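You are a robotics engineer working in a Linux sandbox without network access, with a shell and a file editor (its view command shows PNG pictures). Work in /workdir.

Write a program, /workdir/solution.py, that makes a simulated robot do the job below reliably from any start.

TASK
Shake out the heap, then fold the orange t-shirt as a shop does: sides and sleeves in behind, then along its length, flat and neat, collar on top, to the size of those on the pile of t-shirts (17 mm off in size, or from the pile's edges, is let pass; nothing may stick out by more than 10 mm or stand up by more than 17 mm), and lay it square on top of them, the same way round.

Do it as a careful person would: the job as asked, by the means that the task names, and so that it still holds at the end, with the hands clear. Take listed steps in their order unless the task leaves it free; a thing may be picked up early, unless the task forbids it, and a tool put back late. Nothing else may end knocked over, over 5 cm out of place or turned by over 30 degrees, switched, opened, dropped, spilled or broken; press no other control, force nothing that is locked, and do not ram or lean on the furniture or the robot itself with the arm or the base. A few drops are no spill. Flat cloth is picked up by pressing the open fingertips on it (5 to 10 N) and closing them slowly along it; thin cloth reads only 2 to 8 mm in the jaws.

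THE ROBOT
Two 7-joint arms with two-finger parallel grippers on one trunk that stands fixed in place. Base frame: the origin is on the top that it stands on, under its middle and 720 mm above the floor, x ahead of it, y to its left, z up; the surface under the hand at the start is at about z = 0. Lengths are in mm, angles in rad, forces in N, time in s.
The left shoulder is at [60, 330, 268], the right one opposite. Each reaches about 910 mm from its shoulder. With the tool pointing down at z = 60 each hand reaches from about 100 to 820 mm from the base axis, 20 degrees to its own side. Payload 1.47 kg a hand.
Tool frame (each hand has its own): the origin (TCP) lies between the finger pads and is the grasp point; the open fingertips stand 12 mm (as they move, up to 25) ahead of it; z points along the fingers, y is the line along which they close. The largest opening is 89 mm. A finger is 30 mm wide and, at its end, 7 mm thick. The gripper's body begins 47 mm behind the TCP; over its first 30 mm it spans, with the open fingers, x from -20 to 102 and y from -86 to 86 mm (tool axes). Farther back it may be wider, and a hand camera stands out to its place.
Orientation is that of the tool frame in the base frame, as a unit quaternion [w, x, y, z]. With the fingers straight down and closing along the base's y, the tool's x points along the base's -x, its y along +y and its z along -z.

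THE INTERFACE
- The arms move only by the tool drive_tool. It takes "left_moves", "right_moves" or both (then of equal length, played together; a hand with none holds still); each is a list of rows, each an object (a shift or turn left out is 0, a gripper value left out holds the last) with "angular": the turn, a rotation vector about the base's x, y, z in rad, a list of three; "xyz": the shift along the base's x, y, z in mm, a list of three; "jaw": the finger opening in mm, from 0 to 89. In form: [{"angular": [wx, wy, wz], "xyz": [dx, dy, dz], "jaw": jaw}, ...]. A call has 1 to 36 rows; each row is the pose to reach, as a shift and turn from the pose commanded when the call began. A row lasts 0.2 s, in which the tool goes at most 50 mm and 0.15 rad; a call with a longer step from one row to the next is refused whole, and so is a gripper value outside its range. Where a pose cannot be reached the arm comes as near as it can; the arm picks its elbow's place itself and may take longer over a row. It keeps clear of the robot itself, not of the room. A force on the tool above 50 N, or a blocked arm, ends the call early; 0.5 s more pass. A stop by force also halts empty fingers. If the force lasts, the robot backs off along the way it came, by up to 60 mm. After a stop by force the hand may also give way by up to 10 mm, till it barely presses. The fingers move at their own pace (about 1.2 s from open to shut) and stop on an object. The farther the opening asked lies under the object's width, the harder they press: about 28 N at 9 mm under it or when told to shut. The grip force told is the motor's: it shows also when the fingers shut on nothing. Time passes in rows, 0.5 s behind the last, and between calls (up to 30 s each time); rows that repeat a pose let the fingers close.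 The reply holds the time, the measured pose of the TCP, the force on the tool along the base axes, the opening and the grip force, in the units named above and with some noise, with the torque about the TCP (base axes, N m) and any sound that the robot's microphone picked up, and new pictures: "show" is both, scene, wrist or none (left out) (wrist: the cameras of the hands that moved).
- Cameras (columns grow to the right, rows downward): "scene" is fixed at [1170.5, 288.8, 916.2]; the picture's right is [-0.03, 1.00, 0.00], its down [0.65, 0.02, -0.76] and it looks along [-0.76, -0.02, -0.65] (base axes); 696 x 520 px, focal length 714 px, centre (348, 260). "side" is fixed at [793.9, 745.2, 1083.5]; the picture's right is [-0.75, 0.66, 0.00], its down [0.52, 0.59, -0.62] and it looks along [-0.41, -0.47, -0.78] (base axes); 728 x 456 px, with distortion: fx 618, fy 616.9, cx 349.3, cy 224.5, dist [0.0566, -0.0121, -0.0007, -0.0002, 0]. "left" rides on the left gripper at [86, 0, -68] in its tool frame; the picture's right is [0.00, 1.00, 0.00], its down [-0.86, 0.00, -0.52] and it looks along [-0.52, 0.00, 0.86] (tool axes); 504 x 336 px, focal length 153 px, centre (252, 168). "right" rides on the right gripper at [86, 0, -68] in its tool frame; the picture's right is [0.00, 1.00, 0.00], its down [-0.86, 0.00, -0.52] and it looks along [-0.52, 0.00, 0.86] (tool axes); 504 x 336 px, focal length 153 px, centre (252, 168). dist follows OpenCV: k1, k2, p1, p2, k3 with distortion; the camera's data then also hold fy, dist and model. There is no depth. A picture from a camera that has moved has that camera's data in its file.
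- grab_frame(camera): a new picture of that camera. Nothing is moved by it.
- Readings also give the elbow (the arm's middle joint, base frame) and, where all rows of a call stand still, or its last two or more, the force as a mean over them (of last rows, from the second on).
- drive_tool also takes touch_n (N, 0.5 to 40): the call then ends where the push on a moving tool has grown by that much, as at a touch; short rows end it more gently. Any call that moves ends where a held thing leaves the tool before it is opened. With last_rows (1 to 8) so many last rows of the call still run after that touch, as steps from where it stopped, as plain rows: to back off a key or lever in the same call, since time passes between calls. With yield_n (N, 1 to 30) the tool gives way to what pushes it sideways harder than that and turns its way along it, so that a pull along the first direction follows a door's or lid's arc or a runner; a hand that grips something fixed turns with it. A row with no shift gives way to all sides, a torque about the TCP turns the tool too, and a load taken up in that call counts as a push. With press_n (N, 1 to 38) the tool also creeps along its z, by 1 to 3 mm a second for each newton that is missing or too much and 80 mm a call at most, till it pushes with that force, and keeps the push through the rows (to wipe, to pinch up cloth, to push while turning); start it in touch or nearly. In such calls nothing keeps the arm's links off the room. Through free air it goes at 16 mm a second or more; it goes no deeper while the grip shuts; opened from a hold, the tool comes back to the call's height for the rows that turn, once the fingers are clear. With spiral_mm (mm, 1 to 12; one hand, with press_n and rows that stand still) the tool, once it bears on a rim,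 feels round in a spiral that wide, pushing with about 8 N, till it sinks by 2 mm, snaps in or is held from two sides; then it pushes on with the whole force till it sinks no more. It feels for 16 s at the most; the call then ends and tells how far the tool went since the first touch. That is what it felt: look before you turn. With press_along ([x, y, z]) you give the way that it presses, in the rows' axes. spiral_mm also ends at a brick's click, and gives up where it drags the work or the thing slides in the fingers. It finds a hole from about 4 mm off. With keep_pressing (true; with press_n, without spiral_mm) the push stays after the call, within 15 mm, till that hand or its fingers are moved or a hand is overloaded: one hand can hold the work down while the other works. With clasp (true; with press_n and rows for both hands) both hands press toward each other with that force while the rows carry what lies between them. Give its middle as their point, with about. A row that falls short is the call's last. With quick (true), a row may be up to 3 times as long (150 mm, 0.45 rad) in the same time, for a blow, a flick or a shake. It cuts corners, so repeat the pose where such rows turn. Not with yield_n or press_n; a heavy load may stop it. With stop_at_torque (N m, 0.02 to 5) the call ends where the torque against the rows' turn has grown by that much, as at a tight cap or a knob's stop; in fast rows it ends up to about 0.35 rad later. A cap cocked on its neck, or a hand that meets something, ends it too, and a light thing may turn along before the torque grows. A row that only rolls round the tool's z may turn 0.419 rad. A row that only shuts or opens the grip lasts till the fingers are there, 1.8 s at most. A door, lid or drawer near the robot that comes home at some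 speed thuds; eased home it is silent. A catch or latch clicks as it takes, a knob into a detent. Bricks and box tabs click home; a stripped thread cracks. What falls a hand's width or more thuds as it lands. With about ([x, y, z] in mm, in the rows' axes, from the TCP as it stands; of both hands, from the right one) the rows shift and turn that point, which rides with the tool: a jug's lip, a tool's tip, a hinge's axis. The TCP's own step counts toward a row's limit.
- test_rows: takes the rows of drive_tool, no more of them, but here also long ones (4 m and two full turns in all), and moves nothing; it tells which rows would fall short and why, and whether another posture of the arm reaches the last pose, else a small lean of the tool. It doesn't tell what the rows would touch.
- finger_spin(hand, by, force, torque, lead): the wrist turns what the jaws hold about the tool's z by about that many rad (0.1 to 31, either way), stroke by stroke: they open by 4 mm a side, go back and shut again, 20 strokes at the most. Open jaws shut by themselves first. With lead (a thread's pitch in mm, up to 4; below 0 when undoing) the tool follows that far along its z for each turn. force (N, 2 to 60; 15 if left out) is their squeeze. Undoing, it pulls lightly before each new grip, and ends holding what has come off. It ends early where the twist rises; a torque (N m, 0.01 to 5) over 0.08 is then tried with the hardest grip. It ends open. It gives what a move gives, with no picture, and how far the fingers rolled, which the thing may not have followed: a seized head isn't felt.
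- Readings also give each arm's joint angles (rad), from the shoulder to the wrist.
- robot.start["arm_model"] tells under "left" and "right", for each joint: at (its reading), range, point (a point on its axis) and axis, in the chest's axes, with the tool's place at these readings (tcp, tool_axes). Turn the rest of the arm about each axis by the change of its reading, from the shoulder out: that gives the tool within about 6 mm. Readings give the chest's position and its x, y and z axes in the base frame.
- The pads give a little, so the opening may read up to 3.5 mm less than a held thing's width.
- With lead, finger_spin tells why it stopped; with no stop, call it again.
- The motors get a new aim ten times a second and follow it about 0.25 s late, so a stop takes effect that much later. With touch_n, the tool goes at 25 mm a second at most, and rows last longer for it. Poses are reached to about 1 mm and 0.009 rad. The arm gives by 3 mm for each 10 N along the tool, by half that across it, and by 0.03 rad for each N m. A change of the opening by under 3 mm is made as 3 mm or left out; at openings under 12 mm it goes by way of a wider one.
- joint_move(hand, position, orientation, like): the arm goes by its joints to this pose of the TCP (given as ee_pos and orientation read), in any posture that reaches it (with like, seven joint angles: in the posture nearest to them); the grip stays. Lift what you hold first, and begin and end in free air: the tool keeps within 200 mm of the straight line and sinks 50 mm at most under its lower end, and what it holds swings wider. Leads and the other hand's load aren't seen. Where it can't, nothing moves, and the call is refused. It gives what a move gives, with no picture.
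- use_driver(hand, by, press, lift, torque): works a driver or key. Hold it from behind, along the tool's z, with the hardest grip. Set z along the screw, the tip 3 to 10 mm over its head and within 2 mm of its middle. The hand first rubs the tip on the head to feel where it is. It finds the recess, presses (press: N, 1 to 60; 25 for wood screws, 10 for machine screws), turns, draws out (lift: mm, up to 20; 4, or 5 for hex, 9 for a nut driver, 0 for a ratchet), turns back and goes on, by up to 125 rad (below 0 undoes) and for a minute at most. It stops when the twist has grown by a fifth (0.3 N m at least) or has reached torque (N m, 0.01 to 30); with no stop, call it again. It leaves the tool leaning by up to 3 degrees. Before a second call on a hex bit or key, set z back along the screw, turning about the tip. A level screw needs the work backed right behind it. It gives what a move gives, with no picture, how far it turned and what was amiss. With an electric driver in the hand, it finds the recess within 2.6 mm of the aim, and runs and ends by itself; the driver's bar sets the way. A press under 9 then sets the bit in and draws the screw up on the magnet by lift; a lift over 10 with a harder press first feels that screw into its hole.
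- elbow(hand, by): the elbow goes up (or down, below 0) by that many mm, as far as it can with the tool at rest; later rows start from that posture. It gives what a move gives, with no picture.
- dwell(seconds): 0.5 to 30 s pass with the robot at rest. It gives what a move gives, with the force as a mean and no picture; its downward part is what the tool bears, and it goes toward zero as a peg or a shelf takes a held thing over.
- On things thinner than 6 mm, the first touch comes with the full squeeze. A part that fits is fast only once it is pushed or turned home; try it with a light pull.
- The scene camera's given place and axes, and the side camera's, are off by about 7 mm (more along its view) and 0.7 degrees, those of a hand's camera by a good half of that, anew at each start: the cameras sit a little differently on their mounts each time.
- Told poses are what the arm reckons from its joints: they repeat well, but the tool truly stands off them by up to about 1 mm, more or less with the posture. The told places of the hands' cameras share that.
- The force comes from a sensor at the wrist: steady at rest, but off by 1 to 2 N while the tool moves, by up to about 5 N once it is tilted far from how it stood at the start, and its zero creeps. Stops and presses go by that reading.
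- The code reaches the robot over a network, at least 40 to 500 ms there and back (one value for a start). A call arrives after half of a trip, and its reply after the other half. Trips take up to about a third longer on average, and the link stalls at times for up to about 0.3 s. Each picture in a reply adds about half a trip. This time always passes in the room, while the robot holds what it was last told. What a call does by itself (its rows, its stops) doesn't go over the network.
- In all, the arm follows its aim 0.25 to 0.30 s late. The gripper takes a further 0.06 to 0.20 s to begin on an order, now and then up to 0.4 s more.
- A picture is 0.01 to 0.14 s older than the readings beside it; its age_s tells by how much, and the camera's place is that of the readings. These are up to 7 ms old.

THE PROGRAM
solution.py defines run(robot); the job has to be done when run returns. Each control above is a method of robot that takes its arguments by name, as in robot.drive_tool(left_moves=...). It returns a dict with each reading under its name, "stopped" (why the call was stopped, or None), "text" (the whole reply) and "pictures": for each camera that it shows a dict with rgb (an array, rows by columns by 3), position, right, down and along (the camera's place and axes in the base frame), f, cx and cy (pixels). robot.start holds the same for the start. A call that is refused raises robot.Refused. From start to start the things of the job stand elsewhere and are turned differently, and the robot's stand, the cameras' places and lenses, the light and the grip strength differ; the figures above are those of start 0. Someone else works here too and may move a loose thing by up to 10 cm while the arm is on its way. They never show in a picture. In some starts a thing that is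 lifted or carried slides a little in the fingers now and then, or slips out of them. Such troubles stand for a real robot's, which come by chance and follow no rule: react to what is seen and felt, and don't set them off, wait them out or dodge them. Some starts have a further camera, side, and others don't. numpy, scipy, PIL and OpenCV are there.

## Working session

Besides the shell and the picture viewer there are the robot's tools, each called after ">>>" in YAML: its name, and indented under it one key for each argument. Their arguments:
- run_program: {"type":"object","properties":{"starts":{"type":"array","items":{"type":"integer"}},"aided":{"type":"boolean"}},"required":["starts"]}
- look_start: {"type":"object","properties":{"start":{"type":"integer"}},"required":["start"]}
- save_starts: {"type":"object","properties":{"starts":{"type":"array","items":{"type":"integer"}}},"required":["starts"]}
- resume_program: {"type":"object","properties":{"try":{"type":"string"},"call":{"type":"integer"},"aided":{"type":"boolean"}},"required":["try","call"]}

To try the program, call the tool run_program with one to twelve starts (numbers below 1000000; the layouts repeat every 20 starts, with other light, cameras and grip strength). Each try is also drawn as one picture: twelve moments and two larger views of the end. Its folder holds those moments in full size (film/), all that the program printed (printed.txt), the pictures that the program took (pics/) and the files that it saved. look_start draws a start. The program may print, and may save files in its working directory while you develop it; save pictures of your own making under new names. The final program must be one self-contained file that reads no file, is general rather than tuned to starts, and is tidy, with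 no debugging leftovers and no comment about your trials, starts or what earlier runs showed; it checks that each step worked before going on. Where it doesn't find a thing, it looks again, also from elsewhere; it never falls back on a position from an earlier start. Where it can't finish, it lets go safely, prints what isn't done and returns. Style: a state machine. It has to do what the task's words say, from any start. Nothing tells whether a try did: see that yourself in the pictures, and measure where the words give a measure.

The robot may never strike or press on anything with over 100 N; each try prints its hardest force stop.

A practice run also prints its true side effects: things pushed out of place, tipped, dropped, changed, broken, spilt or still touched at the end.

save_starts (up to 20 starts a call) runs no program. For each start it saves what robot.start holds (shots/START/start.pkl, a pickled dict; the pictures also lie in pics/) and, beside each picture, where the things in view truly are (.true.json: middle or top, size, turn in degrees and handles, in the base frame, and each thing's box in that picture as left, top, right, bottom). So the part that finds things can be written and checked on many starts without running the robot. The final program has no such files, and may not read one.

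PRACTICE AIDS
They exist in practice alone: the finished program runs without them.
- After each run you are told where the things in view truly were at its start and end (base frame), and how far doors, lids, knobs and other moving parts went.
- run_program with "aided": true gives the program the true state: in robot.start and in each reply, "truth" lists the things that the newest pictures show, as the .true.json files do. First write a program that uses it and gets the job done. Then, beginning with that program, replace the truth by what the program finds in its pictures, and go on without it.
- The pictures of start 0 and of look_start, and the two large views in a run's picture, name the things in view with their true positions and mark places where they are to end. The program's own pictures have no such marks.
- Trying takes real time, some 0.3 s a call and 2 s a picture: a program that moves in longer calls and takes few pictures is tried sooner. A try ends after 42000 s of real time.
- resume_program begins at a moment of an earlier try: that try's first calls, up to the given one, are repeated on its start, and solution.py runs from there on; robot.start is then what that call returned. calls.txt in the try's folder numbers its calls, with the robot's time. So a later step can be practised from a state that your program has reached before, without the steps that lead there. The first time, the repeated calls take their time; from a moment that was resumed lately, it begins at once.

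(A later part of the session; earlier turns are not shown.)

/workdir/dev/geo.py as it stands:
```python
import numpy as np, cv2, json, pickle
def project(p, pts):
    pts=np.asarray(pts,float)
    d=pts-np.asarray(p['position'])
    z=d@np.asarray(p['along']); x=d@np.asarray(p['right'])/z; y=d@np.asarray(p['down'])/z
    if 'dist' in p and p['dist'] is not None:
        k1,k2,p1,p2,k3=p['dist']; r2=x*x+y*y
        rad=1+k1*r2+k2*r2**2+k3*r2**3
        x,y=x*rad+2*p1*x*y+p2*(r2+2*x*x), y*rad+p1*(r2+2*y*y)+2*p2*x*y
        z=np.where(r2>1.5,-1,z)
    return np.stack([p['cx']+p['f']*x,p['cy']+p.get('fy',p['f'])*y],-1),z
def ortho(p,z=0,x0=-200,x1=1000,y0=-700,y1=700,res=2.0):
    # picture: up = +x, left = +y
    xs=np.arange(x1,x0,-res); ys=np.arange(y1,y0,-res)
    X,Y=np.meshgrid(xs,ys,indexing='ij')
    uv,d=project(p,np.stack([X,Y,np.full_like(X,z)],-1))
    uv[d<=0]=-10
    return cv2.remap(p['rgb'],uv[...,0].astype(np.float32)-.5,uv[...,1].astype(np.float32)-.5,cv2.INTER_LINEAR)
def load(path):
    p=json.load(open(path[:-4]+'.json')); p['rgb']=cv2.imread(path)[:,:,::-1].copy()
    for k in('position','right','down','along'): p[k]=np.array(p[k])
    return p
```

```bash
cd /workdir; cat src/f_shape.py src/g_paths.py
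```

```text
# ---------------------------------------------------------------- the shirt's shape

BODY_WIDTH, BODY_LENGTH = 318.0, 440.0
SIDES = (1, -1)          # to the left and to the right of a frame


def sharp_corners(patch, arm=30.0, step=3.0):
    """The points at which the outline turns outward sharply."""
    ring = ndimage.gaussian_filter1d(patch.outline.astype(float), 1.5, axis=0, mode="wrap")
    along = np.concatenate([[0], np.cumsum(length(np.diff(ring, axis=0)))])
    ring = np.stack([np.interp(np.arange(0, along[-1], step), along, part) for part in ring.T], 1)
    count = int(arm / step)
    turn = wrap(heading(np.roll(ring, -count, 0) - ring) - heading(ring - np.roll(ring, count, 0)))
    turn *= np.sign(turn.sum())
    return ring[(turn == ndimage.maximum_filter1d(turn, 2 * count + 1, mode="wrap")) & (turn > 0.6)]


def way_in(patch, tip):
    """The heading from a tip into the cloth."""
    near = patch.chart.points[patch.mask]
    return heading(near[length(near - tip) < 45].mean(0) - tip)


def tip_pairs(patch):
    """Pairs of tips that lie far apart, the farthest first."""
    hull = cv2.convexHull(patch.outline.astype(np.float32))[:, 0].astype(float)
    pairs = []
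    for a, b in sorted(itertools.combinations(hull, 2), key=lambda pair: -length(pair[0] - pair[1])):
        if all(min(length(a - c) + length(b - d), length(a - d) + length(b - c)) > 90 for c, d in pairs):
            pairs.append((a, b))
    return np.array(pairs[:4])


def grid(aheads, lefts):
    return np.stack(np.meshgrid(aheads, lefts), -1).reshape(-1, 2)


def find_hems(patch):
    """Straight edges as long as the hem with square corners: (likeness, frame that points into the cloth)."""
    found = []
    for a, b in itertools.permutations(sharp_corners(patch), 2):
        half = length(b - a) / 2
        if not 0.8 < 2 * half / BODY_WIDTH < 1.1:
            continue
        frame = Frame((a + b) / 2, heading(left_of(b - a)))
        across, along = np.linspace(12 - half, half - 12, 24), np.arange(10, 150, 10.0)
        filled, before = (patch.covers(frame.world(grid(ahead, across))).mean() for ahead in (along + 4, [-16.0]))
        beside = [patch.covers(frame.world(grid(along, [side * (half + 18)]))).mean() for side in SIDES]
        crooked = np.percentile(np.abs(np.nan_to_num(patch.extent(frame, across, 0, -1), nan=50)), 85) / 80
        likeness = filled - before - crooked - 0.3 * min(beside) - 0.15 * max(beside) - abs(2 * half / BODY_WIDTH - 0.98)
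        if likeness > 0.55:
            found.append((likeness, frame))
    return sorted(found, key=lambda hem: -hem[0])


def hem_grips(patch, frame, inset=20.0):
    """Points on the hem, a finger's width from its left and right ends."""
    ends = [np.nanmedian(patch.extent(frame, [14, 22, 30], 1, side)) - side * inset for side in SIDES]
    grips = np.array([[np.nanmedian(patch.extent(frame, end + np.array([-8, 0, 8]), 0, -1)), end] for end in ends])
    if not np.isfinite(grips).all():
        raise Setback("the hem's corners are not to be seen")
    return frame.world(grips)


@dataclass
class Body(Frame):
    """The shirt lying lengthwise; the origin is the middle of the hem and ahead is toward the collar."""
    width: float = BODY_WIDTH
    reach: float = BODY_LENGTH
    waviness: float = 0.0


def fit_body(patch, frame, sides=SIDES, width=None):
    """Sets the frame by the body's side edges, or by one of them and the body's width, and by the hem."""
    stations = np.linspace(40, 240, 21)
    for _ in range(2):
        edges = [patch.extent(frame, stations, 1, side) for side in sides]
        offsets, slopes = np.transpose([fit_line(stations, edge) for edge in edges])
        waviness = np.nanpercentile(np.abs(edges - offsets[:, None] - slopes[:, None] * stations), 90)
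        if len(sides) == 2:
            width = offsets[0] - offsets[1] + (slopes[0] - slopes[1]) * stations.mean()
        frame = Frame(frame.world([0, np.mean(offsets - np.array(sides) * width / 2)]), frame.angle + np.arctan(slopes.mean()))
        frame = Frame(frame.world([np.nanmedian(patch.extent(frame, np.linspace(-75, 75, 15), 0, -1)), 0]), frame.angle)
    reach = np.nanpercentile(patch.extent(frame, np.linspace(-65, 65, 27), 0, 1), 90)
    return Body(frame.origin, frame.angle, width, reach, waviness)


def sleeve_end(patch, body, side):
    """The outermost stretch of the sleeve that is as wide as a finger, in the body's frame."""
    stations = np.arange(0.55 * body.reach, body.reach + 40, 3.0)
    out = ndimage.median_filter(np.nan_to_num(side * patch.extent(body, stations, 1, side)), 9, mode="nearest")
    station = stations[out > out.max() - 5].mean()
    return np.array([station, side * np.interp(station, stations, out)])


def lies_open(patch, body):
    return (abs(body.width / BODY_WIDTH - 1) < 0.06 and abs(body.reach / BODY_LENGTH - 1) < 0.06 and body.waviness < 7
            and all(side * sleeve_end(patch, body, side)[1] > body.width / 2 + 15 for side in SIDES))


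def has_moved(patch, view):
    """Whether the view shows bare table where the shirt was seen to lie."""
    inner = cv2.erode(patch.mask.astype(np.uint8), patch.chart.disc(9)) > 0
    bare = view.sample(view.table, view.project(at_height(patch.chart.points, 3.0))) > 0.5
    return (patch.chart.opened(bare & inner, 2).sum() * patch.chart.step ** 2) > 1200

# ---------------------------------------------------------------- paths for handling cloth
# Every track begins with the four keys that take an edge and ends with the four that let it go.

GIVE = 3.2               # how far below a surface the hand aims so as to press on it
FOLDED_WIDTH = 183.0
FOLD_ALLOWANCE = 6.0     # the cloth that the rounding of a fold takes up
TIPS_HANG, TIPS_SPAN = 300.0, 390.0    # of a shirt that is held by its sleeves
SHAKE_HEIGHT = 520.0
DRAGS = (0.0, 70.0, 140.0, 200.0)
HEM_SHORT = 16.0         # the hem is laid this far short of the neck's points, level with the shoulders


@dataclass(frozen=True)
class Pinch:
    """How an edge is taken or let go. The jaws meet at depth inside it; the open hand comes down with its
    middle at start and first slides on by tuck. With a lean, the outer finger is the lower one."""
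    opening: float
    start: float
    depth: float
    height: float
    lean: float = 0.0
    tuck: float = 0.0

    def keys(self, edge, inward, base=0.0, free=0.0):
        down, slid, shut = (key(edge + inside * direction(inward), base + self.height - GIVE, inward, self.lean, 0.0, free, opening)
                            for inside, opening in ((self.start, self.opening), (self.start + self.tuck, self.opening), (self.depth, 0)))
        return [key(down[..., :2], base + HOVER, inward, self.lean / 2, 0.0, 1.0, self.opening), down, slid, shut]

    def release_keys(self, edge, inward, closing, base):
        """The keys in reverse, with the hand facing the way that is nearest to closing."""
        half_turns = np.pi * np.round((closing - inward) / np.pi)
        return [turned(keys, half_turns) for keys in self.keys(edge, inward, base + GIVE, free=1)[::-1]]


TAKE_TIP = Pinch(44, 28, 28, 4)
TAKE_EDGE = Pinch(36, 8, 24, 2.5)
TAKE_STRIP = Pinch(42, 10, 28, 1, 0.1)
TAKE_PACKET = Pinch(50, 12, 30, 0, 0.25)
DROP_TIP = Pinch(36, 0, 0, PILE_TOP + 18)
DROP_EDGE = Pinch(28, 6, 24, 0, 0.45, 6)
DROP_STRIP = Pinch(30, 8, 28, 0, 0.45, 6)
DROP_PACKET = Pinch(40, 0, 30, 0, 0.45, 20)


def fold_track(take, drop, edge, line, base, drawn=None, over=0.0):
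    """An edge is taken, drawn out to where it would lie if all were flat, and folded over about a point of the line."""
    inward, drawn = heading(line - edge), edge if drawn is None else drawn
    ahead, flap = direction(inward), length(line - drawn)[..., None]
    height = 0.9 * (flap[..., 0] + over - take.depth) + 5
    return track(*take.keys(edge, inward), key(drawn + take.depth * ahead, 12 + length(drawn - edge) / 7, inward),
                 key(line + over * ahead, height, inward, free=np.clip(height / 150, 0, 1)),
                 *drop.release_keys(line + (flap - FOLD_ALLOWANCE) * ahead, inward + np.pi, inward, base))


def hang_tracks(take, drop, edges, inwards, toward, goals, trailing, hang, lead, base=0.0, way=0):
    """Lifts cloth by one grip, or by two (the left hand's first), till it hangs, and lays it down again so that
    it trails from the goals. One hand lays it the other side up, and turns by way whole turns more than it must."""
    if len(edges) == 2:
        before, after = (wrap(heading(pair[0] - pair[1]) - np.pi / 2) for pair in (edges, goals))
        turn = after - before
    else:
        turn = wrap(trailing + np.pi - inwards[0]) + 2 * np.pi * way
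    taken = [take.keys(edge, inward) for edge, inward in zip(edges, inwards)]
    lifted = [keys[-1][..., :2] + 0.5 * hang * direction(toward) for keys in taken]
    run_up = [goal + (hang + drop.depth + lead) * direction(trailing) for goal in goals]
    middle = (np.mean(lifted, 0) + np.mean(run_up, 0) + np.mean(goals, 0)) / 3
    tracks = []
    for keys, inward, goal, up, begin in zip(taken, inwards, goals, lifted, run_up):
        first, last = up - np.mean(lifted, 0), begin - np.mean(run_up, 0)
        midway = (length(first) + length(last))[..., None] / 2 * direction(heading(first) + turn / 2)
        tracks.append(track(*keys, key(up, 0.75 * hang, inward, free=1),
                            key(middle + midway, base + 1.1 * hang + 50, inward + turn / 2, free=1),
                            key(begin, base + hang + 5, inward + turn, free=1),
                            *drop.release_keys(goal, trailing, inward + turn, base)))
    return tracks


def tips_tracks(tips, inwards, place, span=TIPS_SPAN):
    """From two tips of the heap to a lay that leaves the hem at the place's origin."""
    goals = place.world([TIPS_HANG, span / 2]), place.world([TIPS_HANG, -span / 2])
    swap = goals[0][..., 1:] < goals[1][..., 1:]
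    goals = np.where(swap, goals[1], goals[0]), np.where(swap, goals[0], goals[1])
    tracks = hang_tracks(TAKE_TIP, DROP_TIP, tips, inwards, heading(place.origin - np.mean(tips, 0)), goals,
                         place.angle + np.pi, TIPS_HANG, 20)
    for keys in tracks:
        keys[..., 4, :3] = keys[..., 3, :3] + 220 * UP
        keys[..., 5, 2] = SHAKE_HEIGHT
        keys[..., 7:, 3:7] = keys[..., 6:7, 3:7]
    return tracks


def hem_tracks(grips, inward, place, sides):
    """From the hem's corners (the left hand's first) to a lay with these on the given sides of the place."""
    half = length(grips[0] - grips[1]) / 2
    return hang_tracks(TAKE_EDGE, DROP_EDGE, grips, (inward, inward), inward,
                       [place.world([0, side * half]) for side in sides], place.angle, BODY_LENGTH - TAKE_EDGE.depth, 20)


def flap_track(body, edge, line):
    """Folds a point of a side edge over the line; both are given in the body's frame."""
    return fold_track(TAKE_EDGE, DROP_EDGE, body.world(edge), body.world([edge[0], line]), 6)


def hem_over_tracks(strip, hems, reach, drag):
    """Folds the two points of the hem, given in the strip's frame, up to the shoulders."""
    return [fold_track(TAKE_STRIP, DROP_STRIP, strip.world([a, b]), strip.world([(a + reach - HEM_SHORT + FOLD_ALLOWANCE) / 2 - drag, b]),
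                       14, strip.world([a - drag, b])) for a, b in hems]


def stack_jobs(packet, pile, grips, inward):
    """The ways to turn the packet over onto the pile by these grips, which are given in its frame."""
    jobs = []
    for order, way in ([(grips, 0), (grips[::-1], 0)] if len(grips) == 2 else [(grips, way) for way in (0, -1, 1)]):
        jobs.append(hang_tracks(TAKE_PACKET, DROP_PACKET, [packet.world(grip) for grip in order], [packet.angle + inward] * len(order),
                                packet.angle + inward, [pile.world(np.multiply(grip, [1, -1])) for grip in order],
                                pile.angle + inward, packet.size[0] - TAKE_PACKET.depth, 10, PILE_TOP, way))
    return jobs


def packet_grips(size):
    """Where the packet is taken, in its frame, and the way in from there."""
    return [[-size[0] / 2, side * (size[1] / 2 - 26)] for side in SIDES], 0.0


class Places:
    """Rates the places on the table where the shirt might lie, as frames at the middle of its hem."""

    def __init__(self, planner):
        self.planner, self.folding = planner, None
        x, y, angle = np.meshgrid(np.arange(160, 560, 15.0), np.arange(-330, 331, 15.0), np.radians(np.arange(0, 360, 6.0)))
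        self.all = Frame(np.stack([x.ravel(), y.ravel()], 1), angle.ravel())

    def _intrusions(self, places, points):
        """How far these points of the shirt lie on the pile, beyond the table, and against the robot."""
        feet = [(arm.shoulder[:2], 66) for arm in self.planner.arms.values()] + [(np.array([5.0, 0.0]), 50)]
        ahead, left, worst = places.ahead, places.left, -np.inf
        for a, b in points:
            at = places.origin + a * ahead + b * left
            robot = np.max([radius - length(at - centre) for centre, radius in feet], 0)
            worst = np.maximum(worst, [-self.planner.pile.distance(at), self.planner.room.table.distance(at), robot])
        return worst

    def _shortlist(self, reach, parts, count):
        """The places at which the parts (points, room that they need, weights) lie best; and what they cost."""
        places = Frame(self.all.origin - reach / 2 * self.all.ahead, self.all.angle)
        cost = sum(np.array(weights) @ np.maximum(self._intrusions(places, points) + room, 0) for points, room, weights in parts)
        chosen, crowded = [], cost.copy()
        for _ in range(count):
            chosen.append(np.argmin(crowded))
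            apart = np.hypot(length(self.all.origin - self.all.origin[chosen[-1]]), 200 * wrap(places.angle - places.angle[chosen[-1]]))
            crowded += 25 * np.exp(-(apart / 40) ** 2) + 1e3 * (apart == 0)
        return Frame(places.origin[chosen], places.angle[chosen]), cost[chosen]

    def _choose(self, places, batches, turns):
        """The best place and its plan, from batches of (tracks for all places, their costs)."""
        jobs = [job for tracks, _ in batches for job in zip(*tracks)]
        costs = np.concatenate([cost for _, cost in batches])
        rough = np.concatenate([self.planner.promises(tracks, orders=[HANDS], turns=turns) for tracks, _ in batches])
        few = np.argsort(costs - rough)[:6]
        plan, best = self.planner.best_plan([jobs[i] for i in few], costs[few], orders=[HANDS], turns=turns)
        place = few[best] % len(places.angle)
        return Frame(places.origin[place], places.angle[place]), plan

    def plan_shaking(self, tips, inwards):
        """The right hand rather takes the tip that lies more to the right and, of two in line, the farther one."""
        places, costs = self.for_shaking()
        batches = [(tips_tracks(tips[::order], inwards[::order], places), costs - 15 * order * unit(tips[0] - tips[1]) @ direction(1.8))
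                   for order in (1, -1)]
        return self._choose(places, batches, np.array([0, 1, 0.5, -0.5]) * np.pi)

    def plan_spreading(self, grips, inward, face_up):
        """Lays the shirt face down at a place for folding; grips are the hem's left and right corners."""
        self.folding = self.folding or self.for_folding()
        places, costs = self.folding
        sides = np.array(SIDES) * (-1 if face_up else 1)
        return self._choose(places, [(hem_tracks(grips[::order], inward, places, sides[::order]), costs) for order in (1, -1)], (0.0, np.pi))

    def for_shaking(self):
        """Places at which the shirt can trail from its sleeves and be taken up by its hem."""
        half = BODY_WIDTH / 2
        places, cost = self._shortlist(TIPS_HANG, [
            (grid([-25, 30, 60], [-half - 10, -80, 0, 80, half + 10]), 15, (1, 1, 1)),
            (grid(np.linspace(60, TIPS_HANG, 5), np.linspace(-half, half, 5)), 0, (0.7, 0.3, 0.5)),
            (grid([TIPS_HANG], [-TIPS_SPAN / 2, TIPS_SPAN / 2]), 10, (0.3, 0.3, 1))], 60)
        taking = [track(*TAKE_EDGE.keys(places.world([20, side * (half - 20)]), places.angle)) for side in SIDES]
        return places, cost - self.planner.promises(taking)

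    def for_folding(self):
        """Places at which the shirt can be laid out, folded and taken to the pile."""
        half, line, along = BODY_WIDTH / 2, FOLDED_WIDTH / 2, np.linspace(0, BODY_LENGTH, 12)
        flap_grips = np.array([[50, half], [315, half + 65]])
        places, cost = self._shortlist(BODY_LENGTH, [
            (grid(along, [-line, -30, 30, line]), 8, (1, 1, 1)),
            (grid(0.95 * along, [-half, half]), 0, (0.25, 0.25, 1)),
            (np.vstack([flap_grips, flap_grips * [1, -1]]), 12, (1, 1, 1)),
            (grid([300, 360, 420], [-225, 225]), 0, (0.15, 0.15, 0.2))], 70)
        scores = []
        for side in SIDES:
            scores.append(self.planner.promises([flap_track(places, grip * [1, side], side * line) for grip in flap_grips]))
        scores.append(np.max([self.length_scores(places, BODY_LENGTH, drag) for drag in DRAGS], 0))
        return places, cost - np.minimum(scores, 8).sum(0)

    def length_scores(self, strips, reach, drag):
        """How well strips at these places are drawn back by drag, folded along their length and stacked."""
        size = np.array([(reach + HEM_SHORT) / 2, FOLDED_WIDTH])
        packet = Box(strips.world([reach - drag - size[0] / 2, 0]), strips.angle, size)
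        hems = [[0.0, side * (FOLDED_WIDTH / 2 - 20)] for side in SIDES]
        stacking = np.max([self.planner.promises(job, orders=[HANDS])
                           for job in stack_jobs(packet, self.planner.pile, *packet_grips(size))], 0)
        beside = grid(np.array([0, 80, 160]) - drag, [-FOLDED_WIDTH / 2, FOLDED_WIDTH / 2])
        return (np.minimum(self.planner.promises(hem_over_tracks(strips, hems, reach, drag)), stacking) - 0.03 * drag
                - np.array([1, 0.3, 1]) @ np.maximum(self._intrusions(strips, beside), 0))
```

```bash
cd /workdir; cat src/h_job.py; cat dev/build.sh dev/trace.py dev/xlib.py dev/logwrap.py dev/whyhook.py
```

```text
# ---------------------------------------------------------------- handling cloth

HOLDING = 0.6            # the least opening that means cloth in the jaws


class Handling:
    """Carries out planned tracks: takes the cloth, carries it and lets it go."""

    def __init__(self, hands, eyes):
        self.hands, self.eyes = hands, eyes
        self.keys = {}

    def holds(self):
        return all(HOLDING < self.hands.width(hand) < 34 for hand in self.keys)

    def _go(self, pick, paces, **options):
        return self.hands.follow({hand: np.array(pick(keys)) for hand, keys in self.keys.items()}, paces, **options)

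    def take(self, plan, patch):
        """Presses the fingertips on the cloth, closes them along it and lifts it a little."""
        if plan.margin < TIGHTEST:
            raise Setback("the hands have no room to take the shirt there")
        self.keys = {hand: keys.copy() for hand, keys in plan.keys.items()}
        self.hands.travel(plan.starts)
        if any(has_moved(patch, self.eyes.snap(hand)) for hand in self.keys):
            raise Setback("the shirt has been moved")
        if self._go(lambda k: [raised(k[1], 22), raised(k[1], 8), k[1]], (STEADY, 8, 4)):
            raise Setback("a hand met something on its way down")
        self.hands.press(self.keys)
        for hand, keys in self.keys.items():
            keys[1:4, 2] += self.hands.fingertips(hand)[2] - keys[1, 2]

        def closing(k):
            steps = np.linspace(k[2], k[3], 5)
            steps[1:4, 7] = np.maximum(steps[1:4, 7], 13)
            return [*steps, k[3], k[3], raised(k[3], 4), raised(k[3], 22)]

        self._go(closing, 10)
        if not self.holds():
            self._go(lambda k: [raised(k[3], GIVE), raised(k[2], GIVE), raised(k[1], GIVE), k[0]], (10, 4, 8, STEADY))
            raise Setback("the fingers did not catch the cloth")

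    def carry(self, first, last, paces):
        """Goes through these keys of the track; tells whether the cloth is still in every hand."""
        while first <= last:
            stopped = self._go(lambda k: k[first:last + 1], np.atleast_1d(paces)[first - last - 1:])
            if not stopped:
                break
            if "left the tool" not in stopped:
                raise Setback(f"a hand was stopped ({stopped})")
            hand, keys = next(iter(self.keys.items()))
            here, legs = self.hands.fingertips(hand), keys[first - 1:last + 1, :3]
            first += int(np.argmin(length(legs[:-1] - here) + length(legs[1:] - here) - length(np.diff(legs, axis=0))))
        return self.holds()

    def spread(self, index, slack=10.0, most=420.0):
        """Draws the hands apart till the cloth between them is taut, and keeps that span for the rest of the track."""
        def set_span(span):
            left, right = (self.keys[hand][index:, :2] for hand in HANDS)
            apart = unit(left - right) * (span - length(left[0] - right[0])) / 2
            left += apart
            right -= apart

        set_span(most)
        self._go(lambda k: [k[index]], 5, touch_n=3)
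        span = length(self.hands.fingertips("left") - self.hands.fingertips("right")) - slack
        set_span(span)
        self._go(lambda k: [k[index]], STEADY)
        return span

    def release(self):
        held = self.holds()
        self._go(lambda k: [k[-3], k[-3], k[-2], raised(k[-2], 30), k[-1]], (3, FAST, 12, 15, FAST))
        self.keys = {}
        if not held:
            raise Setback("the shirt slipped from the fingers")

    def let_go(self):
        """Lowers whatever the hands still hold, opens them and takes them up."""
        holding = [hand for hand in self.keys if HOLDING < self.hands.width(hand) < 34]
        self.keys = {}
        if holding:
            drops = {hand: max(self.hands.fingertips(hand)[2] - PILE_TOP - 30, 0) for hand in holding}
            shares = np.linspace(0, 1, int(max(drops.values()) / FAST) + 2)[1:]
            self.hands.drive({hand: [{"xyz": [0.0, 0.0, -float(drop * share)]} for share in shares] for hand, drop in drops.items()})
            self.hands.set_jaws(50, holding)
        self.hands.rise(HOVER + 30)


# ---------------------------------------------------------------- the job

class Job:
    """The state machine. Each state looks, acts on what it sees, and names the next state."""

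    def __init__(self, robot):
        self.planner = Planner(robot.start)
        self.hands = Hands(robot, self.planner)
        self.eyes = Eyes(robot, self.hands, self.planner)
        self.cloth = Handling(self.hands, self.eyes)
        self.places = Places(self.planner)
        self.pile = self.patch = self.hem = self.body = None
        self.shakes = self.spreads = 0
        self.folds = {side: 0 for side in SIDES}

    def run(self):
        state, setbacks = "survey", 0
        while state != "done":
            try:
                state = getattr(self, state)()
            except Setback as setback:
                print(f"{state}: {setback}")
                self.cloth.let_go()
                setbacks += 1
                if setbacks > 5:
                    return
                state = {"shake_out": "inspect", "spread": "inspect"}.get(state, state)
        self.hands.travel({hand: self.planner.rests[hand][0] for hand in HANDS})

    def look_at_pile(self, near):
        for _ in range(2):
            pile = find_pile(self.eyes.look(near, 240)[0], near)
            if pile is not None and length(pile.origin - near) < 40:
                self.pile = pile
                self.planner.pile = Box(pile.origin, pile.angle, pile.size + 20, PILE_TOP)
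                return
            near = near if pile is None else pile.origin
        raise Setback("the pile is not to be seen")

    def look_at_shirt(self, centre=None, size=None, z=3.0):
        """Looks from straight above, and once more if the shirt is not where it was expected."""
        for _ in range(3):
            if centre is None:
                low, high = self.patch.outline.min(0), self.patch.outline.max(0)
                centre, size = (low + high) / 2, (high - low).max()
            patch = find_shirt(self.eyes.look(centre, size), self.eyes.room.table, self.pile, centre, z=z)
            if patch is None:
                raise Setback("the shirt is not to be seen")
            self.patch = patch
            if length(patch.outline - centre).max() < 0.75 * size + 60:
                break
            centre = None
        return self.patch

    def survey(self):
        views = self.eyes.survey()
        chart = Chart([400, 0], 600, 5.0)
        pixels = [view.project(at_height(chart.points, PILE_TOP)) for view in views]
        yellow = sum(view.sample(view.yellow, p) for view, p in zip(views, pixels))
        top = chart.blob(chart.opened((yellow > 1.5) & (self.eyes.room.table.distance(chart.points) < 0), 25))
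        if top is None:
            raise Setback("the pile is not to be seen")
        self.look_at_pile(top.centre)
        self.patch = find_shirt(views, self.eyes.room.table, self.pile, [400, 0], 600, step=3.0)
        if self.patch is None:
            raise Setback("the shirt is not to be seen")
        self.expected = None, None
        return "inspect"

    def inspect(self):
        patch = self.look_at_shirt(*self.expected)
        self.expected = None, None
        hems = find_hems(patch)
        if not hems or not self.shakes:
            return "shake_out"
        self.hem = hems[0][1]
        self.body = fit_body(patch, self.hem)
        if self.spreads and patch.print_area < 800 and self.fit_to_fold(patch, self.body):
            self.folds = {side: 0 for side in SIDES}
            return "fold_sides"
        return "spread"

    def fit_to_fold(self, patch, body):
        return lies_open(patch, body)

    def shake_out(self):
        tips = tip_pairs(self.patch)[0]
        place, plan = self.places.plan_shaking(tips, np.array([way_in(self.patch, tip) for tip in tips]))
        self.cloth.take(plan, self.patch)
        self.expected = place.world([TIPS_HANG / 2, 0]), 450
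        self.shake_and_lay(max(length(tips[0] - tips[1]) - 56, 290), 3)
        self.shakes += 1
        return "inspect"

    def shake_and_lay(self, span, times):
        left, right = (self.cloth.keys[hand][5:, :2] for hand in HANDS)
        apart = unit(left - right) * (span - length(left - right))[:, None] / 2
        left += apart
        right -= apart
        if self.cloth.carry(4, 5, FAST):
            self.cloth.spread(5)
            self.hands.shake([0, 0, -100], times)
        self.cloth.carry(6, 7, (FAST, STEADY))
        self.cloth.release()

    def spread(self):
        grips = hem_grips(self.patch, self.hem)
        place, plan = self.places.plan_spreading(grips, self.hem.angle, self.patch.print_area > 800)
        self.cloth.take(plan, self.patch)
        self.expected = place.world([BODY_LENGTH / 2, 0]), 480
        self.shake_and_lay(length(grips[0] - grips[1]) - 10, 2)
        self.spreads += 1
        return "inspect"

    def fold_sides(self):
        todo = [side for side in SIDES if not self.folds[side]]
        if len(todo) < 2:
            patch = self.look_at_shirt(self.body.world([BODY_LENGTH / 2, 0]), 440, z=5.0)
            if not todo:
                return "fold_length"
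            self.body = fit_body(patch, self.body, todo, self.body.width)
        side = min(todo, key=lambda s: self.pile.distance(self.body.world([BODY_LENGTH / 2, s * BODY_WIDTH / 2])))
        line = side * FOLDED_WIDTH / 2
        stations = np.arange(34, 120, 4.0)
        inside = self.eyes.room.table.distance(self.body.world(grid(stations, [side * self.body.width / 2]))) < -16
        station = stations[np.argmax(inside)]
        edges = [np.array([station, np.nanmedian(self.patch.extent(self.body, station + np.array([-8, 0, 8]), 1, side))]),
                 sleeve_end(self.patch, self.body, side)]
        self.fold([flap_track(self.body, edge, line) for edge in edges])
        self.folds[side] += 1
        return "fold_sides"

    def fold(self, tracks):
        self.cloth.take(self.planner.best_plan([tracks])[0], self.patch)
        self.cloth.carry(4, 6, min(STEADY, length(tracks[-1][6, :2] - tracks[-1][4, :2]) / 9))
        self.cloth.release()

    def fold_length(self):
        strip = fit_body(self.patch, self.body)
        hems = strip.local(hem_grips(self.patch, strip))
        batch = Frame(strip.origin[None], np.array([strip.angle]))
        drag = max(DRAGS, key=lambda d: self.places.length_scores(batch, strip.reach, d)[0])
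        self.fold(hem_over_tracks(strip, hems, strip.reach, drag))
        self.body = Body(strip.world([strip.reach / 2 - drag, 0]), strip.angle, strip.width, strip.reach / 2)
        return "stack"

    def stack(self):
        self.look_at_pile(self.pile.origin)
        patch = self.look_at_shirt(self.body.world([self.body.reach / 2, 0]), 240, z=10.0)
        packet = square_up(patch, self.body.angle)
        jobs = stack_jobs(packet, self.pile, *packet_grips(packet.size))
        self.cloth.take(self.planner.best_plan(jobs, orders=[HANDS])[0], patch)
        self.cloth.carry(4, 7, (STEADY, STEADY, STEADY, 22))
        self.cloth.release()
        return "check"

    def check(self):
        self.look_at_shirt(self.pile.origin, 240, z=PILE_TOP + 10)
        return "done"


def run(robot):
    Job(robot).run()
#!/bin/sh
# build.sh out [extra files]
out=$1; shift
cat /workdir/dev/head.py /workdir/src/?_*.py /workdir/dev/logwrap.py /workdir/dev/whyhook.py /workdir/dev/trace.py "$@" > $out

# ======== development only
import sys as _sys
def _trace(robot):
    say=robot.say
    r1=lambda v:np.round(v,1).tolist() if not isinstance(v,str) else v
    def wrap_state(name):
        f=getattr(Job,name)
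        def g(self):
            say('STATE',name,'t',self.hands.reading.get('t'),'real',round(_time.time()-robot._t))
            if _time.time()-robot._t>LIMIT and name not in('check',): say('out of time'); return 'done'
            try: return f(self)
            except Setback as e: say('SETBACK',name,e); raise
        setattr(Job,name,g)
    for n in STATES: wrap_state(n)
    take=Handling.take
    def take2(self,plan,patch,*a,**k):
        say('PLAN',why(self.hands.planner,plan),'from',[np.round(t[3,:2]).tolist() for t in plan.keys.values()],'to',[np.round(t[-4,:2]).tolist() for t in plan.keys.values()],'lean/pitch',[np.round(t[[3,-4],4:6],2).ravel().tolist() for t in plan.keys.values()])
        return take(self,plan,patch,*a,**k)
    Handling.take=take2
    look=Job.look_at_shirt
    def look2(self,*a,**k):
        p=look(self,*a,**k); np.savez_compressed(f'patch{robot._n:03d}.npz',outline=p.outline,z=k.get('z',3.))
        say('LOOK area',round(p.area),'print',round(p.print_area)); return p
    Job.look_at_shirt=look2
    for name in('fit_body','square_up'):
        def mk(name,f):
            def g(*a,**k):
                b=f(*a,**k); say(name,{n:r1(np.degrees(v) if n=='angle' else v) for n,v in vars(b).items()}); return b
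            return g
        globals()[name]=mk(name,globals()[name])
STATES=['survey','inspect','shake_out','spread','fold_sides','fold_length','stack','check']
LIMIT=4200
def variant(s): pass
def run(robot):
    robot=Logged(robot); variant(start_no()); _trace(robot)
    Job(robot).run()
# ======== experiment helpers
def truth_of(job,cams=('scene','left','right')):
    for c in cams:
        r=job.hands.robot.grab_frame(camera=c)
        for t in r.get('truth') or []:
            if t['name'].startswith('orange'): return t
def report(job,tag,F,t=None):
    t=t or truth_of(job)
    if t is None: job.hands.robot.say('TRUE',tag,'none'); return None
    P=np.array(t['own_corners']+[t['neck']],float); L=np.column_stack([F.local(P),P[:,2]])
    L=np.vstack([L[:2][np.argsort(-L[:2,1])],L[2:4][np.argsort(-L[2:4,1])],L[4:]])
    job.hands.robot.say('TRUE',tag,np.round(L).astype(int).tolist(),'top',t['top_z'],'open',t['lies_open']); return L
def true_body(t):
    P=np.array(t['own_corners'],float)[:,:2]; o=P[:2].mean(0); n=np.array(t['neck'],float)[:2]
    return Body(o,heading(n-o),length(P[0]-P[1]),length(n-o)+20)
def true_tips(t,F):
    L=F.local(np.array(t['own_corners'],float)[2:]); return dict(zip(SIDES,L[np.argsort(-L[:,1])]))
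import json as _json, time as _time, os as _os, re as _re
import numpy as _np
def start_no():
    m=_re.search(r'start(\d+)',_os.getcwd())
    return int(m.group(1)) if m else -1
class Logged:
    """development only: writes every call and reply to log.jsonl"""
    def __init__(s,robot):
        s._r=robot; s.start=robot.start; s.Refused=robot.Refused; s._f=open('log.jsonl','w'); s._t=_time.time(); s._n=0
        s._w('start',{},robot.start)
    def _w(s,name,k,r):
        d={a:b for a,b in r.items() if a!='pictures'}
        d['pics']=list(r.get('pictures') or {})
        s._f.write(_json.dumps({'n':s._n,'call':name,'args':k,'real':round(_time.time()-s._t,1),'r':d},default=lambda o:o.tolist() if hasattr(o,'tolist') else str(o))+'\n'); s._f.flush()
    def say(s,*a):
        s._f.write(_json.dumps({'n':s._n,'call':'say','text':' '.join(str(x) for x in a)})+'\n'); s._f.flush()
    def __getattr__(s,name):
        f=getattr(s._r,name)
        def g(**k):
            try: r=f(**k)
            except s.Refused as e:
                s._w(name,k,{'refused':str(e)}); raise
            s._n+=1; s._w(name,k,r); return r
        return g

def why(P,plan):
    out=[]; B={h:P.arms[h].balls(q) for h,q in plan.starts.items()}; K=np.array(list(plan.keys.values())); c=np.maximum(steps_between(K,30.,.13),1)
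    for h,k in plan.keys.items():
        m,_,b=P.rate(h,k[None],c); B[h]=b[0]; m=m[0]; at=np.interp(np.arange(len(m)),np.concatenate([[0],np.cumsum(c)]),np.arange(len(c)+1))
        for j,n in enumerate('joint self post table room pile miss'.split()):
            if m[:,j].min()<4: out.append(f'{h[0]}:{n} {m[:,j].min():.0f}@{at[m[:,j].argmin()]:.1f}')
    v=P.between_arms(B)
    if v.min()<4: out.append(f'arms {v.min():.0f}@{at[v.argmin()]:.1f}')
    return f"{plan.margin:.0f}/{plan.cost:.0f} {''.join(h[0] for h in plan.keys)} "+' '.join(out)
```

```bash
cd /workdir; cat dev/x2.py; cat dev/strip.py dev/seq.py dev/ed.py
```

```text
RUNS=[22,27,42,47,28,31,30,35,36,29,21,39]
LIMIT=7300
I=RUNS.index(start_no()) if start_no() in RUNS else start_no()%12
SHOW={'on':False}
_drive=Hands.drive
def _d(s,rows,**o):
    if SHOW['on'] and not o.get('press_n'): o['show']='wrist'
    return _drive(s,rows,**o)
Hands.drive=_d
# (forward, z, pace, lateral, arc); pace>50 is quick
LAYS={'base':[(0,421,48),(436,0,32)],
 'quick':[(0,435,48),(415,28,140),(415,28,140),(436,0,12)],
 'C':[(0,421,48),(80,350,32),(0,290,32),(20,200,32),(235,195,40),(436,0,32)],
 'arc':[(0,440,48,0,1),(0,421,48,0,1),(210,210,32,0,1),(330,100,32),(436,0,32)],
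 'arcquick':[(0,445,48,0,1),(0,435,8,0,1),(300,130,130,0,.6),(300,130,130,0,.6),(436,0,32)],
 'drag':[(-90,421,48),(60,270,32),(170,265,32),(436,0,32)],
 'wiggle':[(0,421,48),(110,310,32),(115,305,40,70),(135,285,40,-70),(155,270,40,50),(175,255,40,0),(436,0,32)],
 'brush':[(200,430,48),(40,250,40),(130,470,48),(0,435,40),(415,28,140),(415,28,140),(436,0,12)],
 'drop':[(0,421,48),(50,380,32),(130,200,100),(130,200,100),(240,190,40),(436,0,32)]}
def lay_keys(K,steps):
    out={}
    for h in HANDS:
        k=K[h]; T=unit(k[6,:2]-k[7,:2]); o=unit(k[6,:2]-K[other_hand(h)][6,:2]); rows=[]
        for f,z,pace,*rest in steps:
            lat,arc=(list(rest)+[0,0])[:2]; p=np.clip(1-z/421,0,1); r=k[6]+(k[7]-k[6])*p
            r[:2]=k[6,:2]-T*f+left_of(T)*lat-o*arc*16; r[2]=z
            rows.append(turned(r,arc*.6*np.sign(left_of(o)@T)))
        out[h]=np.array(rows)
    return out
def lay_ok(job,keys):
    c=np.maximum(steps_between(np.array(list(keys.values())),40.,.2),1); B={}; m=[]
    for h,k in keys.items():
        arm=job.planner.arms[h]; P,R=tool_poses(arm,subdivide(k,c)); q=job.hands.joints(h)[None]; Q=[]
        for p,r in zip(P,R): q,miss=arm.step(q,p[None],r[None],6); Q.append(q[0]); m.append(30-10*miss[0])
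        g,B[h]=job.planner.clearance(h,np.array(Q)); m.append(g.min())
    return min(m+[job.planner.between_arms(B).min()])
def do_lay(job,name,place):
    K=job.cloth.keys; steps=LAYS[name]; keys=lay_keys(K,steps); m=lay_ok(job,keys)
    if m<-12 and name!='base': job.hands.robot.say('skip',name,round(m)); return None
    for quick,g in itertools.groupby(range(len(steps)),key=lambda i:steps[i][2]>50):
        g=list(g); st=job.hands.follow({h:keys[h][g] for h in HANDS},[steps[i][2] for i in g],**({'quick':True} if quick else {}))
        if st: raise Setback('lay stopped '+st)
    return report(job,'lay '+name,place)
def lift(job):
    st=job.hands.follow(lay_keys(job.cloth.keys,[(380,150,48),(150,420,48),(0,480,48),(0,482,1)]),[48,48,48,.7])
    if st: raise Setback('lift stopped '+st)
def spread(self):
    grips=hem_grips(self.patch,self.hem)
    place,plan=self.places.plan_spreading(grips,self.hem.angle,self.patch.print_area>800)
    self.hands.robot.say('PLACE',np.round(place.origin),round(np.degrees(place.angle)))
    self.cloth.take(plan,self.patch); self.expected=place.world([220,0]),480
    if self.spreads: self.shake_and_lay(length(grips[0]-grips[1])-10,1); self.spreads+=1; return 'inspect'
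    self.spreads+=1
    left,right=(self.cloth.keys[h][5:,:2] for h in HANDS); apart=unit(left-right)*(length(grips[0]-grips[1])-10-length(left-right))[:,None]/2; left+=apart; right-=apart
    if not self.cloth.carry(4,5,FAST): raise Setback('lost')
    self.cloth.spread(5); self.hands.shake([0,0,-100],1)
    self.cloth._go(lambda k:[raised(k[6],50)],FAST)
    names=list(LAYS)[1:]; names=names[I%8:]+names[:I%8]; score={}
    for n in names:
        L=do_lay(self,n,place)
        if L is not None: score[n]=np.minimum(abs(L[2:4,1]-L[4,1]),230).sum()-2*max(400-L[4,0],0)
        if self.hands.fingertips('left')[2]<100: lift(self)
    best=max(score,key=score.get) if I%2 and score else 'base'
    do_lay(self,best,place); self.cloth.release()
    return 'inspect'
Job.spread=spread
_inspect=Job.inspect
def inspect(self):
    if not self.spreads: return _inspect(self)
    patch=self.look_at_shirt(*self.expected); self.expected=None,None; t=truth_of(self,('left','right','scene')); b=true_body(t); self.hem=self.body=b; report(self,'laid',b,t)
    if patch.print_area<800 and b.reach>390 and b.width>280 or self.spreads>2: return 'fold_sides'
    return 'spread'
Job.inspect=inspect
EDGE=[Pinch(36,8,24,2.5),Pinch(28,2,14,2.5),Pinch(36,6,22,0,.45,8),Pinch(30,-2,12,0,.15,2)]
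STRIP=[Pinch(42,10,28,1,.1),Pinch(32,2,16,2,.1),Pinch(42,6,24,0,.5,10)]
def gesture_release(job,base,mode,tag):
    c=job.cloth; SHOW['on']=True
    c._go(lambda k:[k[-3],k[-3]],(3,FAST))
    if mode==0: c._go(lambda k:[k[-2],raised(k[-2],18)],(12,15))
    else:
        def iron(k):
            a=k[-3].copy(); f=unit(k[-2,:2]-k[-4,:2]); a[2]=base+(4,4,9)[mode]; a[4]=0; b=a.copy(); b[:2]+=f*52; return [a,b]
        c._go(iron,(12,10)); c._go(lambda k:[raised(iron(k)[1],25)],15)
    SHOW['on']=False; c._go(lambda k:[k[-1]],FAST); c.keys={}
_go0=Handling._go
def take_show(job,plan):
    job.cloth.take(plan,job.patch)
    for h in job.cloth.keys: job.hands.robot.grab_frame(camera=h)
    job.hands.robot.say('JAWS',[job.hands.width(h) for h in job.cloth.keys])
def do_fold(job,tracks,base,mode,tag):
    take_show(job,job.planner.best_plan([tracks])[0]); SHOW['on']=True
    try:
        pace=min(STEADY,length(tracks[-1][6,:2]-tracks[-1][4,:2])/9); job.cloth.carry(4,5,pace); job.cloth.carry(6,6,pace)
    finally: SHOW['on']=False
    gesture_release(job,base,mode,tag)
def unroll(job,side,mode):
    b=job.body; P=b.world([345,side*138]); inw=b.angle-side*np.pi/2; d=direction(inw); base=PILE_TOP if job.pile.distance(P)<-5 else 0
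    air=[[(15,25),(75,22)],[(10,90),(50,25)],[(10,90),(60,14),(20,10)]][mode]; end=(85,58,4)[mode]
    pl=Pinch(40,0,0,4); tr=track(*pl.keys(P,inw,base),*[key(P+d*x,z+base,inw) for x,z in air],*Pinch(36,0,0,4).release_keys(P+d*end,inw,inw,base+4))
    job.cloth.take(job.planner.best_plan([[tr]])[0],job.patch); job.cloth.carry(4,4+len(air),22); job.cloth.release()
def fold_sides(self):
    say=self.hands.robot.say; b=self.body; todo=[s for s in SIDES if not self.folds[s]]
    if not todo: return 'fold_length'
    side=min(todo,key=lambda s:self.pile.distance(b.world([220,s*159]))); n=2-len(todo); self.folds[side]+=1
    t=truth_of(self,('left','right','scene')); P=np.array(t['own_corners'],float)[:,:2]
    if n:
        hem=P[np.argmax(side*b.local(P[:2])[:,1])]; o=hem-side*b.left*b.width/2; b=self.body=Body(o,heading(np.array(t['neck'][:2])-o),b.width,b.reach)
    tip=true_tips(t,b)[side]; drawn=None
    if side*tip[1]<205:
        mode=(I//2+n)%3; say('UNROLL',side,mode); unroll(self,side,mode)
        self.look_at_shirt(b.world([220,0]),460); report(self,'unrolled',b); drawn=b.world([318,side*222])
    stations=np.arange(30,120,4.); station=stations[np.argmax(self.eyes.room.table.distance(b.world(grid(stations,[side*b.width/2])))<-16)]
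    e0=np.array([station,np.nanmedian(self.patch.extent(b,station+np.array([-8,0,8]),1,side))]); e1=sleeve_end(self.patch,b,side)
    v0,v1,mode,over=(I+n*2)%4,(I+1+n*2)%4,(I//4+n)%3,(0,30)[(I//2+n)%2]
    say('SIDE',side,'pinch',v0,v1,'release',mode,'over',over,np.round([e0,e1]).tolist())
    trs=[]
    for e,v,dr in((e0,v0,None),(e1,v1,drawn)):
        tk=EDGE[v]; dp=replace(DROP_EDGE,depth=tk.depth,start=tk.depth-18); E=b.world(e); a=e[0] if dr is None else 318
        if dr is not None: dr=b.world([e[0],side*222]); a=e[0]
        tr=fold_track(tk,dp,E,b.world([a,side*FOLDED_WIDTH/2]),6,dr,over)
        if self.pile.distance(b.world(e-[0,side*20]))<-5: tr[:5,2]+=PILE_TOP
        trs.append(tr)
    do_fold(self,trs,6,mode,'side')
    self.look_at_shirt(b.world([220,0]),440,z=5.); report(self,'side done',b)
    return 'fold_sides'
Job.fold_sides=fold_sides
def fold_length(self):
    g=globals(); v,mode=I%3,(I//3)%3; tk=g['TAKE_STRIP']=STRIP[v]; g['DROP_STRIP']=replace(DROP_STRIP,depth=tk.depth,start=tk.depth-20)
    end=I//2%2; g['packet_grips']=lambda size:([[size[0]/2-11 if end else -size[0]/2,s*(size[1]/2-26)] for s in SIDES],np.pi*end)
    strip=fit_body(self.patch,self.body); hems=strip.local(hem_grips(self.patch,strip,24)); batch=Frame(strip.origin[None],np.array([strip.angle]))
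    drag=max(DRAGS,key=lambda d:self.places.length_scores(batch,strip.reach,d)[0]); self.hands.robot.say('HALF pinch',v,'release',mode,'drag',drag)
    do_fold(self,hem_over_tracks(strip,hems,strip.reach,drag),14,mode,'half')
    self.body=Body(strip.world([strip.reach/2-drag,0]),strip.angle,strip.width,strip.reach/2); return 'stack'
Job.fold_length=fold_length
def stack(self):
    g=globals(); v=I%2+(I//4==1); tk=g['TAKE_PACKET']=[Pinch(50,12,30,0,.25),Pinch(46,2,22,0,.58,20),Pinch(40,2,20,0,.15)][v]; g['DROP_PACKET']=replace(DROP_PACKET,depth=tk.depth,start=tk.depth-32)
    patch=self.look_at_shirt(self.body.world([self.body.reach/2,0]),240,z=10.); packet=square_up(patch,self.body.angle); report(self,'packet',packet)
    self.hands.robot.say('STACK end',I//2%2,'pinch',v)
    plan=self.planner.best_plan(stack_jobs(packet,self.pile,*packet_grips(packet.size)),orders=[HANDS])[0]
    if plan.margin<TIGHTEST:
        end=1-I//2%2; self.hands.robot.say('STACK other end',end); g['packet_grips']=lambda size:([[size[0]/2-11 if end else -size[0]/2,s*(size[1]/2-22)] for s in SIDES],np.pi*end)
        plan=self.planner.best_plan(stack_jobs(packet,self.pile,*packet_grips(packet.size)),orders=[HANDS])[0]
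    take_show(self,plan); SHOW['on']=True
    try:
        for i in(4,5,6,7): self.cloth.carry(i,i,STEADY if i<7 else 22); self.hands.robot.grab_frame(camera='scene')
    finally: SHOW['on']=False
    gesture_release(self,PILE_TOP,0,'stack'); return 'check'
Job.stack=stack
def check(self):
    self.look_at_shirt(self.pile.origin,240,z=PILE_TOP+10); report(self,'stacked',self.pile); self.hands.robot.grab_frame(camera='scene')
    (g0,g1),inw=packet_grips(np.array([225.,183])); tr=[]
    for a,b in(g0,g1):
        P=self.pile.world([a*.82,b]); k=Pinch(40,0,0,0).keys(P,self.pile.angle,PILE_TOP+28); tr.append(track(*k,*k[::-1]))
    plan=self.planner.best_plan([tr],tries=0)[0]
    if plan.margin>TIGHTEST and _time.time()-self.hands.robot._t<LIMIT+300:
        c=self.cloth; c.keys=plan.keys; self.hands.travel(plan.starts); c._go(lambda k:[k[1]],20)
        for _ in range(2): self.hands.drive({h:[{}]*4 for h in HANDS},press_n=15,press_along=[0.,0.,-1.])
        self.hands.robot.say('PAT',[np.round(self.hands.fingertips(h)).tolist() for h in HANDS],[np.round(self.hands.force(h)[2]) for h in HANDS])
        c._go(lambda k:[k[0]],30); c.keys={}; self.look_at_shirt(self.pile.origin,240,z=PILE_TOP+10); report(self,'patted',self.pile)
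    return 'done'
Job.check=check
"""strip.py out.png size res first run... : overhead view at each LOOK"""
import sys,glob,json,os; sys.path.insert(0,'/workdir/dev')
import numpy as np,cv2
from geo import project
def picfiles(d):
    """call number -> picture files"""
    files=sorted(glob.glob(d+'/pics/*.png')); groups={}
    for f in files: groups.setdefault(os.path.basename(f)[:3],[]).append(f)
    E=[json.loads(l) for l in open(d+'/log.jsonl')]; calls=[e for e in E if e['call']!='say' and e['r'].get('pics')]
    return E,{e['n']:g for e,g in zip(calls,groups.values())}
def load(f):
    p=json.load(open(f[:-4]+'.json')); p['rgb']=cv2.imread(f); return p
def top(p,c,size,res,z=3,ang=0):
    t=(np.arange(int(size/res))+.5)*res-size/2; A,B=np.meshgrid(-t,-t,indexing='ij'); ca,sa=np.cos(ang),np.sin(ang)
    uv,zz=project(p,np.stack([c[0]+A*ca-B*sa,c[1]+A*sa+B*ca,np.full(A.shape,z)],-1)); uv=(uv-.5).astype('f')
    return cv2.remap(p['rgb'],uv,None,cv2.INTER_CUBIC)
def looks(d):
    E,F=picfiles(d); out=[]; state=''
    for e in E:
        if e['call']=='say' and e['text'].startswith('STATE'): state=e['text'].split()[1]
        if e['call']=='say' and e['text'].startswith('LOOK'):
            z=np.load(f"{d}/patch{e['n']:03d}.npz"); out.append((e['n'],state,F[e['n']-1][0],z['outline'],float(z['z'])))
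    return out
if __name__=='__main__':
    out,size,res,sel=sys.argv[1],float(sys.argv[2]),float(sys.argv[3]),eval('np.s_['+sys.argv[4]+']'); rows=[]
    for d in sys.argv[5:]:
        row=[]
        for n,state,f,o,z in looks(d)[sel]:
            c=(o.min(0)+o.max(0))/2; im=top(load(f),c,size,res,z)
            if os.environ.get('OUT'): cv2.polylines(im,[np.round(((c-o)[:,::-1]+size/2)/res).astype('i4')],True,(255,255,0),1)
            cv2.putText(im,f"{d.split('start')[-1]}:{n} {state}",(2,12),0,.45,(255,255,255),1); row.append(im)
        if row: rows.append(row)
    if os.environ.get('COLS'):
        k=int(os.environ['COLS']); a=sum(rows,[]); rows=[a[i:i+k] for i in range(0,len(a),k)]
    w=max(map(len,rows)); cv2.imwrite(out,np.vstack([np.hstack(r+[r[0]*0]*(w-len(r))) for r in rows]))
"""seq.py out run first last cam [scale] [crop x0,y0,x1,y1] : the pictures of one camera between two calls"""
import sys,os; sys.path.insert(0,'/workdir/dev')
from strip import *
def seq(d,a,b,cams,crop=None,k=1.):
    E,F=picfiles(d); out=[]
    for cam in cams:
        for n,g in F.items():
            for f in g:
                if a<=n<=b and f.endswith(cam+'.png'):
                    im=cv2.imread(f)
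                    if crop: im=im[crop[1]:crop[3],crop[0]:crop[2]]
                    im=cv2.resize(im,None,fx=k,fy=k,interpolation=cv2.INTER_CUBIC); cv2.putText(im,f"{d.split('start')[-1]}:{n} {cam}",(2,12),0,.45,(255,255,255),1); out.append(im)
    return out
def sheet(ims,cols,out):
    h=max(i.shape[0] for i in ims); w=max(i.shape[1] for i in ims)
    ims=[np.pad(i,((0,h-i.shape[0]),(0,w-i.shape[1]),(0,0))) for i in ims]; ims+=[ims[0]*0]*(-len(ims)%cols)
    cv2.imwrite(out,np.vstack([np.hstack(ims[i:i+cols]) for i in range(0,len(ims),cols)]))
def sub(f,a,b,n=1):
    f='/workdir/src/'+f if not f.startswith('/') else f
    s=open(f).read(); assert s.count(a)>=1,(f,a); assert n==0 or s.count(a)==n,(f,a,s.count(a)); open(f,'w').write(s.replace(a,b))
```

```bash
cd /workdir; COLS=6 python3 dev/strip.py view/a.png 600 2.1 0:3 runs/010_start22 runs/010_start27 runs/010_start42 runs/010_start47 runs/010_start28 runs/010_start31 runs/010_start30 runs/010_start36
```

```text
(no output)
```

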